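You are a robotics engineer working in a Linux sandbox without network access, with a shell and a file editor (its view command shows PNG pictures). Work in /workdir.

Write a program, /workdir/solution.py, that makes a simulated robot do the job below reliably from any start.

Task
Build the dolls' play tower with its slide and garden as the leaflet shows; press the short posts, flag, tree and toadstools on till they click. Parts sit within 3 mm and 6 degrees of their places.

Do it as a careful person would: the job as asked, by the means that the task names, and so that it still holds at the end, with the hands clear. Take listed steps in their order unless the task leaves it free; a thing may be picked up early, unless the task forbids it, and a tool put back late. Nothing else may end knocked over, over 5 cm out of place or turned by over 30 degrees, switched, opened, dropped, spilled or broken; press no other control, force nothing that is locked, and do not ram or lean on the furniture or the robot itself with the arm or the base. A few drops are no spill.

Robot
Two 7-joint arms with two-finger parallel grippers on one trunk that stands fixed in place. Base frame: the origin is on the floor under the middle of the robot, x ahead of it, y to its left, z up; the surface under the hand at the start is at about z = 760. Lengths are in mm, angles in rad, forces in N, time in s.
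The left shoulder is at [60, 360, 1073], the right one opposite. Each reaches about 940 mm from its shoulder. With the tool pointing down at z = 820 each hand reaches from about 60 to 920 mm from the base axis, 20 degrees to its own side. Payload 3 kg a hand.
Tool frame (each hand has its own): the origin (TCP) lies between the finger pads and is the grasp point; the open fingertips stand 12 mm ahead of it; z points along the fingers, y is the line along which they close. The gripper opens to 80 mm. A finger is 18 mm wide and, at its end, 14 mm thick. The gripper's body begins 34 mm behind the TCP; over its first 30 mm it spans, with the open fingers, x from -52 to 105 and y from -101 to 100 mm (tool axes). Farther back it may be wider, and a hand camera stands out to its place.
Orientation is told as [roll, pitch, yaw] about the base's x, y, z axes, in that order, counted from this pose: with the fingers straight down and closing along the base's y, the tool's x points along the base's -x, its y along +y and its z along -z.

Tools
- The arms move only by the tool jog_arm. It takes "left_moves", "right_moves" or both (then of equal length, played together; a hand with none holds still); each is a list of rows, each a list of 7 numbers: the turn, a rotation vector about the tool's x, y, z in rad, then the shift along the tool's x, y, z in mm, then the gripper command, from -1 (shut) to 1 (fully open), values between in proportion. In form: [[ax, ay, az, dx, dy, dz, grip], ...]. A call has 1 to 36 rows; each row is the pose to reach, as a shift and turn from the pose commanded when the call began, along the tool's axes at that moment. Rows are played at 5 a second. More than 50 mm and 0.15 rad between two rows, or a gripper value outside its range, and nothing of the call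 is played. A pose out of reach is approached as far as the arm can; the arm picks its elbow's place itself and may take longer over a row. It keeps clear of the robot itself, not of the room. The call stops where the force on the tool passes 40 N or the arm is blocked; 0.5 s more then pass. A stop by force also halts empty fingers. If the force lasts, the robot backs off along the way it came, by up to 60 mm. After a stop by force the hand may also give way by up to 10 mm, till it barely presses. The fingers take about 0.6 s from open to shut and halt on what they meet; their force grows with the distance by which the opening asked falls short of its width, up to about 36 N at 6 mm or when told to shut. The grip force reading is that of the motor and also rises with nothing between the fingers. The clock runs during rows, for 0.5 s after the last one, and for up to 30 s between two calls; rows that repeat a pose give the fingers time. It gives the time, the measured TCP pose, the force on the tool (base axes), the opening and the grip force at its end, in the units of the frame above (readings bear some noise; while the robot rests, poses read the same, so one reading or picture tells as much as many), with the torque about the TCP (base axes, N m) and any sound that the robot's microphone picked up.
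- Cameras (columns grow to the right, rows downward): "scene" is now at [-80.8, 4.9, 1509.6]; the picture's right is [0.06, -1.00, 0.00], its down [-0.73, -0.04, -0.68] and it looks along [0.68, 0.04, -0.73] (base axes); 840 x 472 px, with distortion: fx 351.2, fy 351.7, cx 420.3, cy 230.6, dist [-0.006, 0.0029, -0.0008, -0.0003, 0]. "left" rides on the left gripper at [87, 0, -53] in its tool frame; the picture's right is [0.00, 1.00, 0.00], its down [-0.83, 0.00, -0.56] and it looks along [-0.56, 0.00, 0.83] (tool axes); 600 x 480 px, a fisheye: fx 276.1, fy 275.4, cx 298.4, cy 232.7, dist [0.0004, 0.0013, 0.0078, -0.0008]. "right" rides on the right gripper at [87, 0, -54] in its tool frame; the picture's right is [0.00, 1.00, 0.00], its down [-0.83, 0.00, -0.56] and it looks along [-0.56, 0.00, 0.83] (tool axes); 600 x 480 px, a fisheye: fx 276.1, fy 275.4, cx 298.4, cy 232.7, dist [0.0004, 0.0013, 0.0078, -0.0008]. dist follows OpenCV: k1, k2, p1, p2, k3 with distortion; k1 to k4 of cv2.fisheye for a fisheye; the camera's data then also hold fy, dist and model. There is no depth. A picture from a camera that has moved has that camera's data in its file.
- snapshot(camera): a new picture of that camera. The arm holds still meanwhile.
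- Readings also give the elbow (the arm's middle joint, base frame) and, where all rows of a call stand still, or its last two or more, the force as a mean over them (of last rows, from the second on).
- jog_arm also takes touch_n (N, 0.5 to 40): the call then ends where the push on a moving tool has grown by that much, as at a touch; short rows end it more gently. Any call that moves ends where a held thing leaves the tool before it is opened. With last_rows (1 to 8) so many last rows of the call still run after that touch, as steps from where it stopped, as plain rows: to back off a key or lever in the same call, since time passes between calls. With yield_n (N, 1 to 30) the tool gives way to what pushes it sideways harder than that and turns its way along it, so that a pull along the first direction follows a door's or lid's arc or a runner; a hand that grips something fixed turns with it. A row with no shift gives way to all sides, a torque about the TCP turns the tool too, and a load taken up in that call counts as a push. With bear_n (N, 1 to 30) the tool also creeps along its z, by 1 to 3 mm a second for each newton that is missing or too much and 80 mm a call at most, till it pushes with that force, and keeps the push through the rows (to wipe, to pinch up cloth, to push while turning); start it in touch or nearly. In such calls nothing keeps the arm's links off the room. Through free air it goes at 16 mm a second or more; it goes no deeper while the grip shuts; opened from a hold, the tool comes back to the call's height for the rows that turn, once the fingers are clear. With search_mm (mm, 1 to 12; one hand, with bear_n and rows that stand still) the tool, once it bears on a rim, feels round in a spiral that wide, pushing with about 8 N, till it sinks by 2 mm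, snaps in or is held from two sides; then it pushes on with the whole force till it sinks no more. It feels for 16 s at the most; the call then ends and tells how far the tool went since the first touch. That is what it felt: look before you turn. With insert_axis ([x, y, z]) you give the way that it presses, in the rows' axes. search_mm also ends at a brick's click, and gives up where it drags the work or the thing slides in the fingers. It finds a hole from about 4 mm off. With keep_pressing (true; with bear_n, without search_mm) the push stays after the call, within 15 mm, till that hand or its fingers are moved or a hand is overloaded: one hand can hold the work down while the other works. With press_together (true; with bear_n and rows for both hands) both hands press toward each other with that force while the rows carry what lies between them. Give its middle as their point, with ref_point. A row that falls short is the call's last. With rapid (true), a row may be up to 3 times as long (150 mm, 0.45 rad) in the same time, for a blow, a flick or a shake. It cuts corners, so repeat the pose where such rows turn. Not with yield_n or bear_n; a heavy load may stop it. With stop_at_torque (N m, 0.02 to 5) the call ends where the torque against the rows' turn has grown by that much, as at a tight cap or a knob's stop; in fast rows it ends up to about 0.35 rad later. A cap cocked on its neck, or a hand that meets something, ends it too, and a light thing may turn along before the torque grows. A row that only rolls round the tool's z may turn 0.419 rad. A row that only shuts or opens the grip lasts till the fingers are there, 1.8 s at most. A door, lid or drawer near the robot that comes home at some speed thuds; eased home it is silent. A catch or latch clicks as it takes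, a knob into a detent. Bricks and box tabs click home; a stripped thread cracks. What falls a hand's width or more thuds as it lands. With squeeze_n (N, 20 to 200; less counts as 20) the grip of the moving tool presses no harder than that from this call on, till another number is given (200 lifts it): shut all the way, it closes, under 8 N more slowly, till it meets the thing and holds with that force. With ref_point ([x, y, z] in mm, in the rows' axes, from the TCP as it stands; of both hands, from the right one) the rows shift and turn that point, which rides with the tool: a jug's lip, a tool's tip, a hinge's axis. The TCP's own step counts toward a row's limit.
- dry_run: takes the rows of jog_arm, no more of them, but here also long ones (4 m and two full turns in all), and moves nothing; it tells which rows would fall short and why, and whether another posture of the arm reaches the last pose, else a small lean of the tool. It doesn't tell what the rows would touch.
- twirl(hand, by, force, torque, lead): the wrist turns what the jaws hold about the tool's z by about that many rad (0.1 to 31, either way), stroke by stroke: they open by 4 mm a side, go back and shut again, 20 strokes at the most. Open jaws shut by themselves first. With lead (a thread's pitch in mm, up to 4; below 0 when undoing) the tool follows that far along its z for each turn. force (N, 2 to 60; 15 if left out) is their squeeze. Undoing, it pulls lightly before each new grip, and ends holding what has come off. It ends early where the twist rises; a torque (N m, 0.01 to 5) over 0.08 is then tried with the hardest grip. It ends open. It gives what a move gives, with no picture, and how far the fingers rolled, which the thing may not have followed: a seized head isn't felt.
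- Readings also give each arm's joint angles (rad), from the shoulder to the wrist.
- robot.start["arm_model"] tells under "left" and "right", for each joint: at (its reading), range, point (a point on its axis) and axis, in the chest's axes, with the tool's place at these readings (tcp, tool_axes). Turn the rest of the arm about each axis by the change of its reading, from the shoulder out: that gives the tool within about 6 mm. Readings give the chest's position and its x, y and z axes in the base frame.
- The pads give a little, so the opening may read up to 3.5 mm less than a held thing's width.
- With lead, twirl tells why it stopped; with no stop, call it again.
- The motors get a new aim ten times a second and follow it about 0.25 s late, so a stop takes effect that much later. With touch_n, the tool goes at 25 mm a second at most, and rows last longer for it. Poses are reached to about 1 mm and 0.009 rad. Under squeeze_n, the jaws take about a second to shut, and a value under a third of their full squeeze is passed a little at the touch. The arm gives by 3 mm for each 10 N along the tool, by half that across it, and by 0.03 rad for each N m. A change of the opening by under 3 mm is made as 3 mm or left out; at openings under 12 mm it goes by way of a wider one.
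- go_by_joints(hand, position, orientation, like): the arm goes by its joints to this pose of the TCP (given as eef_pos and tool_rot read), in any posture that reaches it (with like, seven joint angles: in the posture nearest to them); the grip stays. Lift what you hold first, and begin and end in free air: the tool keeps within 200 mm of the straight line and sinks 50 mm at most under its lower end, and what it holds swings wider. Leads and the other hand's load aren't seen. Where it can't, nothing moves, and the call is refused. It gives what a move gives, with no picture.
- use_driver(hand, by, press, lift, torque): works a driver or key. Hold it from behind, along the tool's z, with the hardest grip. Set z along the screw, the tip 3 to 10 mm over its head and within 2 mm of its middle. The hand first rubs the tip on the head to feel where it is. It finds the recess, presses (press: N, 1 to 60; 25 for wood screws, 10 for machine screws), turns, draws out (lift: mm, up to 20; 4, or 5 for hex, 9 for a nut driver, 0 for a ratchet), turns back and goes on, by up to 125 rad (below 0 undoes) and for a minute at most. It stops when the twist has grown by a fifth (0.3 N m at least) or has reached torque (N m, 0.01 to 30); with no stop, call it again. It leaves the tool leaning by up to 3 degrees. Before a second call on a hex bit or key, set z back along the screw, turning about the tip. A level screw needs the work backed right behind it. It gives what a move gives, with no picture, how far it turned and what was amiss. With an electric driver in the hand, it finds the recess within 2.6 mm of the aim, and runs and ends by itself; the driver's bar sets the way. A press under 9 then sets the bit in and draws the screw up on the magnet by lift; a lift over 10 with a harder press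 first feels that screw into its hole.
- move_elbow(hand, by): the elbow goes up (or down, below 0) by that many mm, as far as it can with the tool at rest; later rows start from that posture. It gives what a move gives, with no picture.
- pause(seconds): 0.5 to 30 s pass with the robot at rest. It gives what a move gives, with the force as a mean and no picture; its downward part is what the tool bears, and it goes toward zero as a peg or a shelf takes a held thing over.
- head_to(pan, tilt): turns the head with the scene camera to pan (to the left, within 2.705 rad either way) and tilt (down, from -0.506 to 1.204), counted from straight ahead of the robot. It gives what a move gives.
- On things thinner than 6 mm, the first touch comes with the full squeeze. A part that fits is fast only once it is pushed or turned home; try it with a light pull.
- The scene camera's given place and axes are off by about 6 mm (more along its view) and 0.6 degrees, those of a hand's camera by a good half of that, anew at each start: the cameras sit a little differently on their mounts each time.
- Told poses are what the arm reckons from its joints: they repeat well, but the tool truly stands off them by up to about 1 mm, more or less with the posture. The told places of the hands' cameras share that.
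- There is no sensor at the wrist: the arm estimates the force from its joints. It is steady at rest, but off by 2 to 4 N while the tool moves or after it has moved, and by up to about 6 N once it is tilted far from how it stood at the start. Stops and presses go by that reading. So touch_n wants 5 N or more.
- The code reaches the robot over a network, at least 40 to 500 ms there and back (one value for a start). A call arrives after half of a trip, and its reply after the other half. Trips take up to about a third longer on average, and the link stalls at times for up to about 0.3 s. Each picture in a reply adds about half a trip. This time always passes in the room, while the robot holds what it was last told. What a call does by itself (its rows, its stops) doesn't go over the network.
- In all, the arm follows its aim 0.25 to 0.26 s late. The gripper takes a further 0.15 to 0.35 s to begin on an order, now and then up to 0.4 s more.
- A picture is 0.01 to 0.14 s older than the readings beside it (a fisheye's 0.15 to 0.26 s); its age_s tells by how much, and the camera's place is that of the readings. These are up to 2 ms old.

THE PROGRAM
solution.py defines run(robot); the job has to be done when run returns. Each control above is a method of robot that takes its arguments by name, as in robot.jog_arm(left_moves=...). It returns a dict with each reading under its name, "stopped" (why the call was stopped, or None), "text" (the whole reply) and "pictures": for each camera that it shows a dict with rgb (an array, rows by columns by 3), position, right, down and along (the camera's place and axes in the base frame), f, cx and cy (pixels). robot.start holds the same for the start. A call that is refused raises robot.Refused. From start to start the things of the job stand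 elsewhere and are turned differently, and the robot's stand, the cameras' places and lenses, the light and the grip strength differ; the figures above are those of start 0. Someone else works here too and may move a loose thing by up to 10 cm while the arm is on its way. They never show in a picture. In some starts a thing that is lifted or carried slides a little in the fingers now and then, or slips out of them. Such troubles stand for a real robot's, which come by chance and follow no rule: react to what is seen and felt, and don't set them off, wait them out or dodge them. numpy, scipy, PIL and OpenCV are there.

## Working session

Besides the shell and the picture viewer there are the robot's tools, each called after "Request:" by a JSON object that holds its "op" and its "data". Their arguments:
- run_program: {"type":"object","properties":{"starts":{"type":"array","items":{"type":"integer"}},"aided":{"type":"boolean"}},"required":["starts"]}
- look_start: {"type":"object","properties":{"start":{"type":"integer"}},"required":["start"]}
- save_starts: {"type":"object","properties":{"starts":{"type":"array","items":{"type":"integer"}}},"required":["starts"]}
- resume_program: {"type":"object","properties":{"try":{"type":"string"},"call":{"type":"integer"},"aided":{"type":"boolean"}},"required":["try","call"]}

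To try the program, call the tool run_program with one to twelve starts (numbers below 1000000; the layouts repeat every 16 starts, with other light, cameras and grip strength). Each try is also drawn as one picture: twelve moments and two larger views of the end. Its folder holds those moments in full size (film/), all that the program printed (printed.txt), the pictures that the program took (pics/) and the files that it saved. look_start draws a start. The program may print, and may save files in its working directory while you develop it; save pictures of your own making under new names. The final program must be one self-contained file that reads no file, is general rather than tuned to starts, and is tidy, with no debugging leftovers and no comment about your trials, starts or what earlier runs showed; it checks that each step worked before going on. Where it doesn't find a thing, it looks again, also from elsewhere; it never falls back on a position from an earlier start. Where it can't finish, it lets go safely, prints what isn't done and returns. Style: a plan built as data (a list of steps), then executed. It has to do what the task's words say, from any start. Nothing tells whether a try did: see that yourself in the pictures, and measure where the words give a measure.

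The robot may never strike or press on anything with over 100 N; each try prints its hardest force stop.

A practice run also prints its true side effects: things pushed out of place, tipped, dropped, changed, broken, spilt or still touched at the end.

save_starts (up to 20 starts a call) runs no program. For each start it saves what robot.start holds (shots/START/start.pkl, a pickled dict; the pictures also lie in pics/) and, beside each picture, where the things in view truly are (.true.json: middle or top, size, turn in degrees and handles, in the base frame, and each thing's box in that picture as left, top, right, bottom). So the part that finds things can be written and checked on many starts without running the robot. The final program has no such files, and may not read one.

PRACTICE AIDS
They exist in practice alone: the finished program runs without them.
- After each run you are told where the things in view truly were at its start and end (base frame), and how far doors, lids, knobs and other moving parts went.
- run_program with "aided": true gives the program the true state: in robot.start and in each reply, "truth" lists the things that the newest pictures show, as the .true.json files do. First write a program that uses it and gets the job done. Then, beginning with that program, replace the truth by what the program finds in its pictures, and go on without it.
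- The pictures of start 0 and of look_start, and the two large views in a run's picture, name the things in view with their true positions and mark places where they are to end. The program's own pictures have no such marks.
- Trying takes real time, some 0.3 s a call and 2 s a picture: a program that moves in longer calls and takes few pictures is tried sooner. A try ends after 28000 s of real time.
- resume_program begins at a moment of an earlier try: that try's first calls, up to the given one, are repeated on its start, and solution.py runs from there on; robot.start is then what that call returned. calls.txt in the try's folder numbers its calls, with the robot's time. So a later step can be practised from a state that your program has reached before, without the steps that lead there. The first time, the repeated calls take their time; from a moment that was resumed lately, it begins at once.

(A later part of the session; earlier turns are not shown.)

View /workdir/pics/v.png

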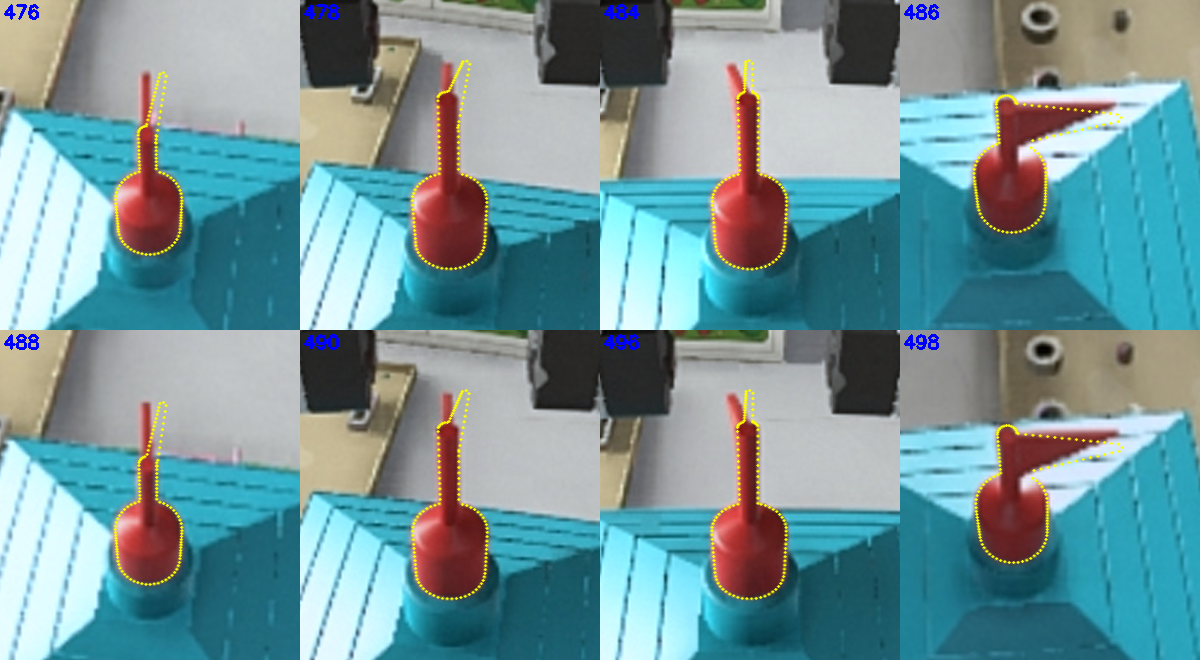

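```bash
cd /workdir && ls && wc -l src/*.py && cat dev/cfg.json && diff -r old/src_053 src
```

```text
__pycache__
build.sh
dev
old
pics
runs
shots
solution.py
src
start0
   218 src/a_geometry.py
   222 src/b_models.py
   351 src/c_vision.py
   259 src/d_arm.py
   423 src/e_table.py
   303 src/f_planner.py
   232 src/g_survey.py
   427 src/h_hands.py
   218 src/i_builder.py
  2653 total
{"state":"/workdir/dev/st/state_474.pkl","until":"toadstool 1","skip_inspect":true}
diff -r old/src_053/a_geometry.py src/a_geometry.py
7c7
< from itertools import compress, islice, product
---
> from itertools import combinations, compress, islice, product
diff -r old/src_053/b_models.py src/b_models.py
195a196
>     swivels: bool = False     # whether it has to point one way but can turn on its pin
216c217
<     Step("flag", FLAG, TOWER @ shift(z=205.5), 8.5, ROOF, clicks=True, sways=True),
---
>     Step("flag", FLAG, TOWER @ shift(z=205.5), 8.5, ROOF, clicks=True, sways=True, swivels=True),
diff -r old/src_053/f_planner.py src/f_planner.py
17a18,19
> # The cost from which a move is awkward, and that from which it is not made.
> AWKWARD_COST, WORST_COST = 35.0, 60.0
169c171
<     def reach(self, arm, grip, kind, pose, lift, bound=math.inf, taking=False):
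---
>     def reach(self, arm, grip, kind, pose, lift, bound=WORST_COST, taking=False):
diff -r old/src_053/h_hands.py src/h_hands.py
13a14,15
> # How far a part that can turn on its pin may show from its seat.
> SWIVELLED = (3, 3, 3, 0.02, 0.02, 0.3)
337a340,343
>         if step.swivels:
>             fits = [table.fitted([view], part.kind, part.pose, SWIVELLED, (14, 8, 4, 2, 2), part)[1] for view in views]
>             trace("twist", [(round(r.values[5] / DEG, 1), round(r.share, 2)) for r in fits])
>             part.pose = part.pose @ turn(z=np.mean([result.values[5] for result in fits if result.sure] or [0]))
344,345c350,351
<     def press_home(self, part, step):
<         """Presses with the fingertips on a part that stands in its seat but has not clicked."""
---
>     def return_to(self, part, ways):
>         """Brings a hand to a seated part in the best of these grips. Gives the arm."""
347c353
<         reaches = [planner.reach(arm, grip, part.kind, part.pose, LIFT) for arm in self.arms for grip in presses(part.kind)]
---
>         reaches = [planner.reach(arm, grip, part.kind, part.pose, LIFT) for arm in self.arms for grip in ways]
350,351c356
<             raise Trouble(f"no hand can press on the {part.kind.name}")
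<         arm, heard_before = reach.arm, reach.arm.clicks
---
>             raise Trouble(f"no hand can get at the {part.kind.name}")
353,354c358,360
<         arm.push(-UP * 14, 6)
<         part.clicked = self.click(arm, heard_before)
---
>         return reach.arm
> 
>     def leave(self, part, step, arm):
356a363,381
> 
>     def press_home(self, part, step):
>         """Presses with the fingertips on a part that stands in its seat but has not clicked."""
>         arm = self.return_to(part, presses(part.kind))
>         heard_before = arm.clicks
>         arm.push(-UP * 14, 6)
>         part.clicked = self.click(arm, heard_before)
>         self.leave(part, step, arm)
> 
>     def straighten(self, part, step):
>         """Pinches a part that has turned on its pin, and turns it back."""
>         twist = heading(inverse(part.pose) @ self.table.seat(step))
>         arm = self.return_to(part, grips(part.kind))
>         opening = arm.opening
>         arm.grip(0)
>         arm.ease([part.pose @ turn(z=twist) @ inverse(part.pose) @ arm.pose])
>         trace("turned", twist / DEG, heading(inverse(part.pose) @ self.table.seat(step)) / DEG, arm.force, arm.reply[arm.name + "_wrist_torque"])
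>         arm.grip(opening)
>         self.leave(part, step, arm)
diff -r old/src_053/i_builder.py src/i_builder.py
6d5
< AWKWARD_COST, WORST_COST = 35.0, 60.0
8a8
> ASKEW = 3.5 * DEG
54c54
<         """The best move that sets aside another part which is in the way of this one, or None."""
---
>         """The best move that sets aside another part which is in the way of this one, alone or with a second, or None."""
56,62c56,66
<         for other in self.loose():
<             if other is not part and min(distance(other.pose, part.pose), distance(other.pose, seat)) < 140:
<                 freed = Planner(self.table, part, other).transfer(self.arms, part, seat, step.travel, bound)
<                 move = freed and self.set_aside(other, bound - freed.cost, part.pose)
<                 if move:
<                     best = move
<                     best.cost = bound = move.cost + freed.cost
---
>         near = [other for other in self.loose()
>                 if other is not part and min(distance(other.pose, part.pose), distance(other.pose, seat)) < 140]
>         aside = cache(lambda other: self.set_aside(other, bound, part.pose))
>         for extra, size in ((0, 1), (3 * DETOUR_COST, 2)):
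>             for group in combinations(near, size):
>                 freed = Planner(self.table, part, *group).transfer(self.arms, part, seat, step.travel, bound - extra)
>                 if freed and all(map(aside, group)):
>                     moves = sorted(map(aside, group), key=lambda move: move.cost)
>                     cost = extra + freed.cost + sum(move.cost for move in moves)
>                     if cost < bound:
>                         best, bound = replace(moves[0], cost=cost), cost
79c83
<         neighbours = sorted((other for other in gaps if gaps[other] < 40), key=gaps.get)
---
>         neighbours = sorted((other for other in gaps if gaps[other] < 60), key=gaps.get)
147a152,153
>                 if step.swivels and angle_between(part.pose, self.table.seat(step)) > ASKEW:
>                     self.straighten(part, step)
```

```bash
cd /workdir && cat src/i_builder.py
```

```text
# ---------------------------------------------------------------------------
# Carrying out the plan
# ---------------------------------------------------------------------------

DETOUR_COST = 3.5
ATTEMPTS = 16
REPAIRS = 2
ASKEW = 3.5 * DEG
OVERVIEWS = [(0, -10, 260), (75, 0, 260), (-85, 0, 260), (-170, 5, 260)]


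class Stuck(Exception):
    """The job cannot go on."""


class Builder(Handler):
    """Chooses the moves for each step and sees them through."""

    def loose(self, kind=None):
        return [part for part in self.table.parts if not (part.step or part.lost) and kind in (None, part.kind)]

    def in_the_way(self, step):
        return [part for part in self.others() if part in self.loose() and self.table.blocks(part, step)]

    def next_step(self, kind):
        return next(step for step in self.open_steps() if step.kind is kind)

    def open_steps(self):
        return [step for step in PLAN if not any(part.step is step for part in self.table.parts)]

    def set_aside(self, part, bound, away_from=None):
        """The best move that stands a part where it can be taken to its seat later, or None."""
        table, best, steps, step = self.table, None, self.open_steps(), self.next_step(part.kind)
        now, later = Planner(table, part), Planner(table, part, ahead=steps[:steps.index(step)])
        for cost, stand, depth in table.stands(part):
            if distance(stand, part.pose) < 15 or (away_from is not None and distance(stand, away_from) < 140):
                continue
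            move = now.transfer(self.arms, part, stand, depth, bound - cost)
            onward = move and later.transfer(self.arms, Thing(part.kind, stand), table.seat(step), step.travel,
                                             bound - cost - move.cost)
            if onward:
                best = move
                best.cost = bound = cost + move.cost + onward.cost
        return best

    def forward(self, part, step, bound):
        """The best move that brings a part to its seat, or else to a stand on the way there, or None."""
        move = Planner(self.table, part).transfer(self.arms, part, self.table.seat(step), step.travel, bound)
        if move:
            move.step, bound = step, move.cost
        return bound > DETOUR_COST and self.set_aside(part, bound - DETOUR_COST) or move

    def make_way(self, part, step, bound):
        """The best move that sets aside another part which is in the way of this one, alone or with a second, or None."""
        best, seat = None, self.table.seat(step)
        near = [other for other in self.loose()
                if other is not part and min(distance(other.pose, part.pose), distance(other.pose, seat)) < 140]
        aside = cache(lambda other: self.set_aside(other, bound, part.pose))
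        for extra, size in ((0, 1), (3 * DETOUR_COST, 2)):
            for group in combinations(near, size):
                freed = Planner(self.table, part, *group).transfer(self.arms, part, seat, step.travel, bound - extra)
                if freed and all(map(aside, group)):
                    moves = sorted(map(aside, group), key=lambda move: move.cost)
                    cost = extra + freed.cost + sum(move.cost for move in moves)
                    if cost < bound:
                        best, bound = replace(moves[0], cost=cost), cost
        return best

    def lay_out(self, part, step):
        """The move that lays a part in the open, righted as far as may be and so that it can be taken on, or None."""
        planner = Planner(self.table, part)
        moves = list(islice(planner.lay_outs(self.arms, part), 8))
        for move in moves:
            if self.forward(Thing(part.kind, self.table.settled(part.kind, move.put.part)), step, AWKWARD_COST):
                return move
        if moves:
            return moves[0]
        take = planner.grab(self.arms, part)
        if take:
            return Move(part, take, None, take.cost, 0.0)
        gaps = {other: part.kind.solid.gap(apply(inverse(part.pose) @ other.pose, other.kind.solid.surface)).min()
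                for other in self.loose() if other is not part}
        neighbours = sorted((other for other in gaps if gaps[other] < 60), key=gaps.get)
        return next(filter(None, (self.set_aside(other, WORST_COST, part.pose) for other in neighbours)), None)

    def next_move(self, step):
        """The move that does the step, or one that leads up to it."""
        best, bound, parts = None, WORST_COST, self.in_the_way(step)
        for part in parts:
            if len(parts) > 1 or part.kind is not step.kind:
                move = self.set_aside(part, AWKWARD_COST, self.table.seat(step)) or self.lay_out(part, self.next_step(part.kind))
                if move:
                    return move
        parts = [part for part in parts if part.kind is step.kind] or self.loose(step.kind)
        for plan, extra in ((self.forward, 0), (self.make_way, DETOUR_COST)):
            for part in parts:
                move = bound > extra and plan(part, step, bound - extra)
                if move:
                    best, bound = move, move.cost + (0 if move.step else DETOUR_COST)
        for part in parts:
            if bound > AWKWARD_COST and (not best or lean(part.pose) > 0.1 and not part.laid_out):
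                best = self.lay_out(part, step) or best
        if not best:
            for part in parts:
                part.lost = True
            raise Trouble("no hand can bring the part to its place")
        return best

    def onward_move(self, step):
        """The move that brings the held part to its seat or else aside, in the grip that it has now, or None."""
        table, hold = self.table, self.hold
        part, best, bound = hold.part, None, WORST_COST
        goals = [(DETOUR_COST + 6 + cost, stand, depth, None) for cost, stand, depth in table.stands(part) if hold.setbacks < HOPELESS]
        if part.kind is step.kind and hold.setbacks < HOPELESS - 1 and not self.in_the_way(step):
            goals.insert(0, (0.0, table.seat(step), step.travel, step))
        planner, grip = Planner(table, part), replace(hold.grip, tool=inverse(hold.inside))
        for cost, goal, travel, its_step in goals:
            put = planner.reach(hold.arm, grip, part.kind, goal, travel + LIFT, bound - cost)
            if put:
                bound = cost + put.cost
                best = Move(part, None, put, bound, travel, its_step)
        return best

    def find_lost(self, kind):
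        """Looks once for each thing that has gone missing, and again for those that are needed now."""
        for thing in sorted(self.table.things, key=lambda thing: (thing.kind is not PLATE, thing.kind is not kind)):
            needed = thing.kind is PLATE or (thing.kind is kind and not self.loose(kind))
            while thing.lost and (thing.kind is PLATE or not self.hold) and thing.searches < (2 if needed else 1):
                self.find(thing)
        if self.table.plate.lost or not (self.hold or self.loose(kind)):
            raise Stuck(f"the {PLATE.name if self.table.plate.lost else kind.name} is not to be found")

    def advance(self, step):
        """Does the next thing that the step needs."""
        self.find_lost(step.kind)
        seated = [part for part in self.loose(step.kind) if self.table.sits(part, step)]
        if self.hold:
            move = self.onward_move(step)
            trace("=>", move and move.step and move.step.name, move and round(move.cost, 1))
            self.place(move) if move else self.lay_down()
        elif not seated:
            move = self.next_move(step)
            trace("==", move.part.kind.name, move.step and move.step.name, move.take.arm.name, round(math.acos(-move.take.tool[2, 2]) / DEG), move.put and round(math.acos(-move.put.tool[2, 2]) / DEG), move.put and move.take.grip.pinch.point, round(move.cost, 1))
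            self.pick(move.part, move.take) if move.put else self.snatch(move.part, move.take)
            self.lift()
            self.place(move) if move.put else self.lay_down()
        else:
            part = seated[0]
            for _ in range(2):
                if step.clicks and not part.clicked:
                    self.press_home(part, step)
                if step.swivels and angle_between(part.pose, self.table.seat(step)) > ASKEW:
                    self.straighten(part, step)
            part.step, part.pose = step, aligned(part.kind, self.table.seat(step), part.pose)
        self.aim = None

    def carry_out(self, step):
        for _ in range(ATTEMPTS):
            if step not in self.open_steps():
                return
            try:
                self.advance(step)
            except Trouble as trouble:
                print(f"{step.name}: {trouble}")
                trace("TROUBLE", trouble)
                with suppress(Trouble):
                    self.recover(trouble)
        if step in self.open_steps():
            raise Stuck(f"{step.name} did not work")

    def inspect(self):
        """Looks at the tower from all round and opens again the steps whose parts show out of place."""
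        table = self.table
        middle = table.plate.middle + 70 * UP
        arm = self.nearest_arm(middle)
        views = self.look_round(arm, middle, OVERVIEWS)
        built = [part for part in table.parts if part.step]
        covered = [SANDPIT] + [part.step.host for part in built]
        with suppress(Changed):
            for part, sits in self.verdicts(views, [(part, part.step) for part in built if part.kind not in covered]).items():
                if not sits:
                    with suppress(Trouble):
                        self.check_seat(part, part.step, arm, views)

    def build(self):
        """Carries out the plan, going back to any step that an inspection opens again and that is still within reach."""
        for count, step in enumerate(PLAN, 1):
            self.carry_out(step)
            for _ in range(REPAIRS * step.inspected):
                self.inspect()
                undone = [step for step in self.open_steps()
                          if step in PLAN[:count] and not (step.kind is RAILING and self.table.roofed)]
                if not undone:
                    break
                for again in undone:
                    self.carry_out(again)

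    def finish(self):
        """Lets go of what is held and takes the hands clear."""
        with suppress(Trouble):
            if self.hold:
                self.lay_down()
        for arm in sorted(self.arms, key=lambda arm: -abs(arm.pose[1, 3])):
            with suppress(Trouble):
                self.park(arm)


def run(robot):
    builder = Builder(robot)
    try:
        builder.prepare()
        builder.build()
    except (Trouble, Stuck) as trouble:
        print(f"Stopped: {trouble}")
    builder.finish()
    undone = [step.name for step in builder.open_steps()]
    undone += [f"{part.step.name} (no click)" for part in builder.table.parts if part.step and part.step.clicks and not part.clicked]
    print(f"Not done: {', '.join(undone)}" if undone else "The play tower is built.")
```

```bash
cd /workdir && cat src/h_hands.py
```

```text
# ---------------------------------------------------------------------------
# Taking a part and setting it down
# ---------------------------------------------------------------------------

# How far a part may sit from its pose in the hand: as taken, after it has sunk or swung too, and with the fingers open.
AS_TAKEN = (1, 0.7, 0.8, 0.01, 0.012, 0.03)
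SUNK = (1.5, 0.7, 8, 0.01, 0.02, 0.03)
SWUNG = (3, 0.7, 6, 0.02, 0.25, 0.05)
CLINGING = (5, 5, 3, 0.03, 0.03, 0.03)
SWINGS = [(0, 0, z, 0, angle, 0) for z in (0, -10) for angle in (0, 0.35, -0.35, 0.7, -0.7)]
# How far the plate, and the parts that take another, may show from their poses.
PLATE_SEEN = (4, 4, 0.5, 0.002, 0.002, 0.03)
HOST_SEEN = (1.5, 1.5, 0.5, 0.004, 0.004, 0.02)
# How far a part that can turn on its pin may show from its seat.
SWIVELLED = (3, 3, 3, 0.02, 0.02, 0.3)
# Places to try round a seat: toward the camera, where it judges worst, and across.
PECKS = [(0, 0, 0)] + [(sign * x, sign * y, 0) for x, y in ((1.8, 0), (0.9, 1.4), (0.9, -1.4), (3.6, 0), (0, 2.8), (2.7, 1.4),
                                                            (2.7, -1.4), (1.8, 2.8), (1.8, -2.8)) for sign in (1, -1)]
IN_SEAT = 3.5
# A hand that turns by so much while it feels for the way in has sunk on one side of the part only.
TIPPED = 0.045
CLICK_FORCES = (18, 27, 33)
STRIP_FORCE = 34
# After so many setbacks in one grip, a part is just laid down.
HOPELESS = 4
CLOSE_VIEWS = [(75, 0, 170), (0, 0, 170), (-85, 5, 170), (-170, 5, 170)]


@dataclass
class Hold:
    """A part between the fingers."""
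    arm: Arm
    part: Thing
    grip: Grip
    inside: np.ndarray        # the part's pose in the tool's frame
    taken: np.ndarray         # that pose when it was taken, or when it was last seen to have slid
    setbacks: int = 0
    clings: bool = False      # whether it has come along with the open fingers

    @property
    def pose(self):
        return self.arm.pose @ self.inside

    @property
    def width(self):
        return self.grip.pinch.width

    @property
    def load(self):
        return apply(self.inside, self.part.kind.solid.surface[::3])

    @property
    def firm(self):
        """Whether the fingers still stand as far apart as the part is wide."""
        return self.arm.width > max(self.width - 4, 0.5 * self.width)

    def tool_for(self, seat, height):
        """The tool's pose at which the part stands at a height over a seat."""
        return shift(z=height) @ aligned(self.part.kind, seat, self.pose) @ inverse(self.inside)


class Handler(Surveyor):
    """Picks and places parts under the eye of the hand's camera."""

    aim = None                # the reach that a hand is on its way to

    def approach(self, part, reach):
        """Brings the open hand to a part, measuring on the way where it lies."""
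        table, arm, self.aim = self.table, reach.arm, reach
        part.pose = reach.part
        relative = inverse(part.pose) @ reach.tool
        self.call_up(arm)
        arm.opening = reach.grip.opening
        ready = reach.tool @ STAND_OFF
        way = Planner(table).way_out(arm, ready, 60, arm.opening)
        self.travel(arm, way.pop())
        views = [self.look(arm)]
        table.review(views[-1], table.things)
        arm.ease(way + [part.pose @ relative @ STAND_OFF])
        views.append(self.look(arm))
        table.review(views[-1], [part])
        pose, result = table.fitted(views, part.kind, part.pose, (3, 3, 0.6, 0.003, 0.003, 0.1), (6, 3, 2), part)
        trace("part", result.values.round(2), round(result.share, 2), round(result.filled, 2), round(result.matched))
        if result.good:
            part.pose = aligned(part.kind, pose, reach.part)
        elif result.filled < 0.35 or len(part.missed_from) < 2:
            part.miss(views[-1])
            part.lost = True
            raise Trouble(f"the {part.kind.name} does not show clearly")
        part.missed_from.clear()
        tool = part.pose @ relative
        arm.ease([tool @ shift(z=-36), tool], 8)

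    def pick(self, part, take):
        arm, grip = take.arm, take.grip
        self.approach(part, take)
        arm.grip(0)
        if abs(arm.width + 0.5 - grip.pinch.width) > min(3.5, 0.6 * grip.pinch.width):
            raise Trouble(f"the fingers shut to {arm.width:.1f} mm")
        x, _, z = apply(inverse(arm.pose) @ part.pose, grip.pinch.point) - apply(inverse(grip.tool), grip.pinch.point)
        inside = shift(x, 0, z) @ inverse(grip.tool)
        self.hold, part.clicked, part.laid_out = Hold(arm, part, grip, inside, inside), False, False

    def snatch(self, part, take):
        """Takes a part by whatever comes between the pads, which serves only to lay it down elsewhere."""
        arm = take.arm
        self.approach(part, take)
        arm.grip(0)
        if arm.width < 1.5:
            raise Trouble("the fingers shut on nothing")
        inside = inverse(arm.pose) @ part.pose
        self.hold = Hold(arm, part, replace(take.grip, pinch=Pinch((0, 0, 0), arm.width + 0.5)), inside, inside, HOPELESS)

    def lift(self):
        hold = self.hold
        hold.part.pose = hold.pose
        hold.arm.ease([shift(z=self.table.depth(hold.part) + LIFT) @ hold.arm.pose], 8)

    def inspect_hold(self, view):
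        """Measures how the part sits between the fingers."""
        hold, kind = self.hold, self.hold.part.kind
        to_camera = inverse(view.pose) @ view.tool
        sights = self.table.sights([view], kind, view.tool @ hold.inside, hold.part)

        def inside(values):
            return hold.taken @ hold.grip.frame @ nudge(values) @ inverse(hold.grip.frame)

        def fitted(sigmas, reaches, start=None):
            return fit(sights, lambda values: [to_camera @ inside(values)] * len(sights), sigmas, reaches, start, 0.6)

        result = firm = fitted(AS_TAKEN, (6, 3, 2))
        for sigmas, start in [(SUNK, None)] + [(SWUNG, start) for start in SWINGS]:
            if start is None or not result.sure and not (kind.pale and result.good):
                other = fitted(sigmas, (30, 14, 6, 3, 2), start)
                if (other.against(result.values) > 8 + 2 * result.against(other.values)
                        and other.share > max(result.share - 0.03, min(2 * firm.share, 0.55)) and other.filled > result.filled - 0.1):
                    result = other
        trace("hold", *[f"{r.values[:3].round(1)} {(r.values[3:] / DEG).round(1)} {r.share:.2f} {r.filled:.2f} {r.matched:.0f}" for r in [firm] + [result] * (result is not firm)], "SLID" * (result is not firm))
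        if not hold.firm or result.share < 0.28:
            raise Trouble("the part is not seen between the fingers")
        hold.inside = inside(result.values)
        if result is not firm:
            hold.taken = hold.inside
        hold.part.pose = hold.pose

    def measure_plate(self, views):
        """Brings the plate's pose up to date. Gives the shift by which the views show it off that level pose."""
        table = self.table
        table.review(views[-1], [table.plate])
        pose, result = table.fitted(views, PLATE, table.plate.pose, PLATE_SEEN, (10, 5, 3, 2))
        trace("plate", result.values[:3], result.values[3:] / DEG, round(result.share, 2), round(result.matched))
        if not result.good and result.sought > 80 and table.plate.miss(views[-1]):
            raise Changed("the plate is not where it was")
        if not result.good or result.sought < 80:
            return np.eye(4)
        table.move_plate(pose)
        return pose @ inverse(table.plate.pose)

    def find_seat(self, views, step):
        """Where the part has to go, as the plate and the parts that take it show in the views."""
        table = self.table
        seat = self.measure_plate(views) @ table.seat(step)
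        sights, poses = [], []
        for host in table.parts:
            if host.step and host.kind is step.host:
                found = table.sights(views, host.kind, host.pose, host)
                sights += found
                poses += [inverse(table.seat(step)) @ host.pose] * len(found)
        if not sights:
            return seat

        def poses_at(values):
            return [inverse(sight[0].pose) @ seat @ nudge(values) @ pose for sight, pose in zip(sights, poses)]

        result = fit(sights, poses_at, HOST_SEEN, (10, 6, 3, 2))
        trace("host", result.values[:3], result.values[3:] / DEG, round(result.share, 2), round(result.matched))
        return seat @ nudge(result.values)

    def carry(self, move):
        """Brings the held part to just over its goal, measuring both on the way. Gives the goal's pose."""
        hold, step, self.aim = self.hold, move.step, move.put
        arm, travel = hold.arm, move.travel
        ready = shift(z=travel + LIFT) @ move.put.tool
        way = Planner(self.table, hold.part).way_out(arm, ready, 35, hold.width, hold.load)
        self.travel(arm, way[-1])
        views, goal = [], move.put.part
        for height in (None, travel + LIFT, travel + 4):
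            if height:
                arm.ease([hold.tool_for(goal, height)], 12)
            views = views[-1:] + [self.look(arm)]
            self.inspect_hold(views[-1])
            if not height:
                self.table.review(views[-1], self.others())
            if step:
                goal = self.find_seat(views, step)
            trace("off", (hold.pose - goal)[:3, 3], round(offset_between(hold.part.kind, goal, hold.pose)[1] / DEG, 1))
            tool = hold.tool_for(goal, 0)
            if not arm.reaches(tool, 5) or Planner(self.table, hold.part).room(arm, tool, hold.grip.opening)[0] < -2:
                raise Trouble("the hand has no room with the part as it sits in the fingers")
        return goal

    def line_up(self, seat, height):
        """Brings the held part exactly over a seat, coming down to it each time so that the joints rest alike."""
        hold = self.hold
        for _ in range(3):
            goal = hold.tool_for(seat, height)
            if np.linalg.norm((hold.pose - seat)[:2, 3]) < 0.35 and angle_between(goal, hold.arm.pose) < 0.007:
                break
            hold.arm.move([shift(z=5) @ goal, goal], 10)
        trace("lined", (hold.pose - seat)[:3, 3], round(angle_between(goal, hold.arm.pose) / DEG, 1))

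    def sink(self, seat):
        """Lowers the held part till it touches. Gives its height over the seat."""
        hold = self.hold
        hold.arm.push(-UP * (max((hold.pose - seat)[2, 3], 0) + 6), 6)
        trace("sunk", (hold.pose - seat)[:3, 3], hold.arm.force)
        return (hold.pose - seat)[2, 3]

    def feel(self, seat, radius):
        """Lets the held part, which is in touch, feel round for its way in. Gives its height over the seat."""
        arm = self.hold.arm
        before = arm.pose
        arm.play([before] * 2, bear_n=10, search_mm=radius, insert_axis=[float(v) for v in -before[2, :3]])
        trace("search", radius, (self.hold.pose - seat)[:3, 3], arm.reply["stopped"])
        if angle_between(before, arm.pose) > TIPPED:
            raise Trouble("the part has tipped over a rim")
        return self.sink(seat)

    def insert(self, seat, travel):
        """Lets the held part down into its seat; where it meets a rim, tries round about and then feels for it."""
        arm, lowest, highest = self.hold.arm, math.inf, travel
        across = turn(z=heading(arm.pose))
        for peck in PECKS:
            self.line_up(shift(*apply(across, peck)) @ seat, travel + 4)
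            height = self.sink(seat)
            highest = max(highest, height)
            home = IN_SEAT + min(highest - travel, 4)
            if home < height < lowest - 0.4:
                lowest = height
                arm.press(12)
                height = self.sink(seat)
                if home < height < highest - 1.2:
                    height = self.feel(seat, 2)
            if height < home:
                return
        self.line_up(seat, travel + 4)
        if self.sink(seat) > home and self.feel(seat, 5) > home:
            raise Trouble("the part does not go in")

    def click(self, arm, heard_before):
        """Presses harder and harder till a click is heard. Tells whether one was."""
        for force in CLICK_FORCES:
            if arm.clicks == heard_before:
                z0 = arm.pose[2, 3]  # dev
                arm.press(force)
                trace("pressed", force, round(arm.pose[2, 3] - z0, 1), arm.force)
        return arm.clicks > heard_before

    def centre(self, step):
        """Shifts the seated part, and with it the loose posts under it, to stand plumb over its place on the plate."""
        arm, error = self.hold.arm, (self.table.seat(step) - self.hold.pose)[:3, 3] * [1, 1, 0]
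        if np.linalg.norm(error) > 1:
            arm.push(error * min(2.5 / np.linalg.norm(error), 1), 6)
            trace("centred", error, (self.table.seat(step) - self.hold.pose)[:3, 3])

    def release(self):
        """Opens the fingers and draws them back. Gives a view from there.

        A part that comes along is gripped again, and the next time the open fingers first push down to strip it off.
        """
        hold, self.hold = self.hold, None
        arm, part = hold.arm, hold.part
        arm.grip(hold.grip.opening)
        if hold.clings and arm.push(-UP * 6, 6):
            arm.press(STRIP_FORCE)
            trace("stripped", arm.force, (hold.pose - part.pose)[:3, 3])
        arm.ease([arm.pose @ STAND_OFF])
        view = self.look(arm)
        _, stayed = self.table.fitted([view], part.kind, part.pose, SEATED, without=part)
        _, came = self.table.fitted([view], part.kind, hold.pose, CLINGING, (24, 12, 6, 3, 2), part)
        trace("released", *[f"{r.share:.2f} {r.filled:.2f} {r.matched:.0f}" for r in (stayed, came)])
        if (came.good and came.score > stayed.score or came.filled > stayed.filled + 0.3) and not part.clicked:
            arm.grip(0)
            if hold.firm:
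                self.hold, hold.clings = hold, True
                hold.setbacks += HOPELESS // 2
                raise Changed(f"the {part.kind.name} clings to a finger")
            arm.grip(hold.grip.opening)
        return view

    def place(self, move):
        hold, step = self.hold, move.step
        arm, part = hold.arm, hold.part
        goal, heard_before = self.carry(move), arm.clicks
        if move.travel:
            self.insert(goal, move.travel)
        else:
            self.sink(goal)
        if step and step.clicks:
            part.clicked = self.click(arm, heard_before)
        elif step:
            arm.press(9)
        if step and step.sways:
            self.centre(step)
        part.pose, part.doubt = aligned(part.kind, goal, hold.pose), 2.0
        view = self.release()
        if step:
            self.check_seat(part, step, arm, [view, self.look_across(arm, part)])
        elif lean(goal) > 0.01:
            part.pose, part.lost, part.laid_out = self.table.settled(part.kind, part.pose), True, True
        else:
            self.table.review(view, [part])

    def verdicts(self, views, placed):
        """Measures the (part, step) pairs that should be in their seats. Tells for each part in view whether it is."""
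        table, found = self.table, {}
        offset = self.measure_plate(views)
        for part, step in placed:
            seat = aligned(part.kind, table.seat(step), part.pose)
            _, result = table.fitted(views, part.kind, offset @ seat, SEATED, (14, 8, 4, 2), part)
            trace("placed", step.name, result.values[:3], result.values[3:] / DEG, round(result.share, 2), round(result.filled, 2), round(result.matched), "plate", table.plate.pose[:3, 3])
            shows = result.good or result.filled > 0.6 and (part.clicked or part.kind.pale and result.faint)
            if result.sought > 60:
                pose = table.perched(views, part, offset @ seat, varied(part.kind, seat, result.values))
                found[part] = table.sits(replace(part, pose=pose, lost=not shows), step)
        return found

    def check_seat(self, part, step, arm, views):
        """Makes sure that a part sits in its seat: by these views, or else by more from all round."""
        table = self.table
        part.pose = aligned(part.kind, table.seat(step), part.pose)
        first = self.verdicts(views, [(part, step)]).get(part)
        if not first:
            views = self.look_round(arm, part.middle, CLOSE_VIEWS)
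            if not self.verdicts(views, [(part, step)]).get(part, first is None):
                pose, result = table.fitted(views, part.kind, part.pose, ANYHOW, (16, 8, 4, 2), part)
                part.step, part.pose, part.lost = None, table.perched(views, part, part.pose, pose), not result.good
                raise Trouble(f"the {part.kind.name} does not sit in its place")
        part.pose = aligned(part.kind, table.seat(step), part.pose)
        if step.swivels:
            fits = [table.fitted([view], part.kind, part.pose, SWIVELLED, (14, 8, 4, 2, 2), part)[1] for view in views]
            trace("twist", [(round(r.values[5] / DEG, 1), round(r.share, 2)) for r in fits])
            part.pose = part.pose @ turn(z=np.mean([result.values[5] for result in fits if result.sure] or [0]))

    def look_across(self, arm, part):
        """A view of a part that the hand has just left, from a quarter turn round."""
        spin = arm.spin(arm.pose) / DEG
        return self.look_round(arm, part.middle, [(spin - math.copysign(85, spin + 45), 5, 170)])[0]

    def return_to(self, part, ways):
        """Brings a hand to a seated part in the best of these grips. Gives the arm."""
        planner = Planner(self.table, part)
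        reaches = [planner.reach(arm, grip, part.kind, part.pose, LIFT) for arm in self.arms for grip in ways]
        reach = min(filter(None, reaches), key=lambda reach: reach.cost + reach.grip.cost, default=None)
        if not reach:
            raise Trouble(f"no hand can get at the {part.kind.name}")
        self.approach(part, reach)
        return reach.arm

    def leave(self, part, step, arm):
        arm.ease([arm.pose @ STAND_OFF])
        self.check_seat(part, step, arm, [self.look(arm), self.look_across(arm, part)])

    def press_home(self, part, step):
        """Presses with the fingertips on a part that stands in its seat but has not clicked."""
        arm = self.return_to(part, presses(part.kind))
        heard_before = arm.clicks
        arm.push(-UP * 14, 6)
        part.clicked = self.click(arm, heard_before)
        self.leave(part, step, arm)

    def straighten(self, part, step):
        """Pinches a part that has turned on its pin, and turns it back."""
        twist = heading(inverse(part.pose) @ self.table.seat(step))
        arm = self.return_to(part, grips(part.kind))
        opening = arm.opening
        arm.grip(0)
        arm.ease([part.pose @ turn(z=twist) @ inverse(part.pose) @ arm.pose])
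        trace("turned", twist / DEG, heading(inverse(part.pose) @ self.table.seat(step)) / DEG, arm.force, arm.reply[arm.name + "_wrist_torque"])
        arm.grip(opening)
        self.leave(part, step, arm)

    def lay_down(self):
        """Lays the held part on a bare piece of the table, leaning the hand where that helps to right it or to pry it off."""
        hold, table = self.hold, self.table
        arm, part = hold.arm, hold.part
        planner, held = Planner(table, part), np.vstack([hold.load, *hand_corners(hold.width)])
        options = []
        for tilt in np.arange(45 if hold.clings else -30, 61, 15) * DEG:
            attitude = turn(y=-tilt) @ FINGERS_DOWN
            lowest = apply(attitude, held)[:, 2].min()
            fall = apply(attitude, hold.load)[:, 2].min() - lowest
            merit = 8 * lean(part.kind.toppled(attitude @ hold.inside)) + fall / 4 + abs(tilt)
            for (cost, spot), yaw in product(table.free_spots(part)[:5], np.arange(8) * math.pi / 4):
                pose = turn(z=yaw) @ attitude
                pose[:3, 3] = spot - [*apply(pose @ hold.inside, part.kind.solid.middle)[:2], lowest - 5]
                options.append((merit + cost + planner.strain(arm, pose, hold.grip.opening, 50, math.inf), pose))
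        cost, pose = min(options, key=lambda option: option[0], default=(math.inf, None))
        if cost < math.inf:
            self.travel(arm, shift(z=50) @ pose)
        arm.touch(arm.path([shift(z=table.height - 10 - apply(arm.pose, held)[:, 2].min()) @ arm.pose], 2.0), 6)
        part.pose, part.lost, part.laid_out = hold.pose, True, False
        self.release()
        part.pose = table.settled(part.kind, part.pose)

    def recover(self, trouble):
        """Brings the hand that was at work into a safe state and sees what has become of the things near it."""
        hold, aim, self.aim = self.hold, self.aim, None
        if aim and not isinstance(trouble, Changed) and LEFT_THE_TOOL not in str(trouble):
            aim.arm.failures.append(aim.tool)
            if hold:
                hold.setbacks += 1
        if hold:
            hold.arm.grip(0)
            if hold.firm:
                self.lift()
                return
            self.hold, part = None, hold.part
            part.pose, part.lost = shift(z=self.table.height - hold.pose[2, 3]) @ hold.pose, True
        if aim:
            arm = aim.arm
            arm.grip(aim.grip.opening)
            if min(Planner(self.table).room(arm, arm.pose, arm.opening)) < 12:
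                arm.ease([arm.pose @ STAND_OFF])
            self.table.review(self.look(arm), self.others())
```

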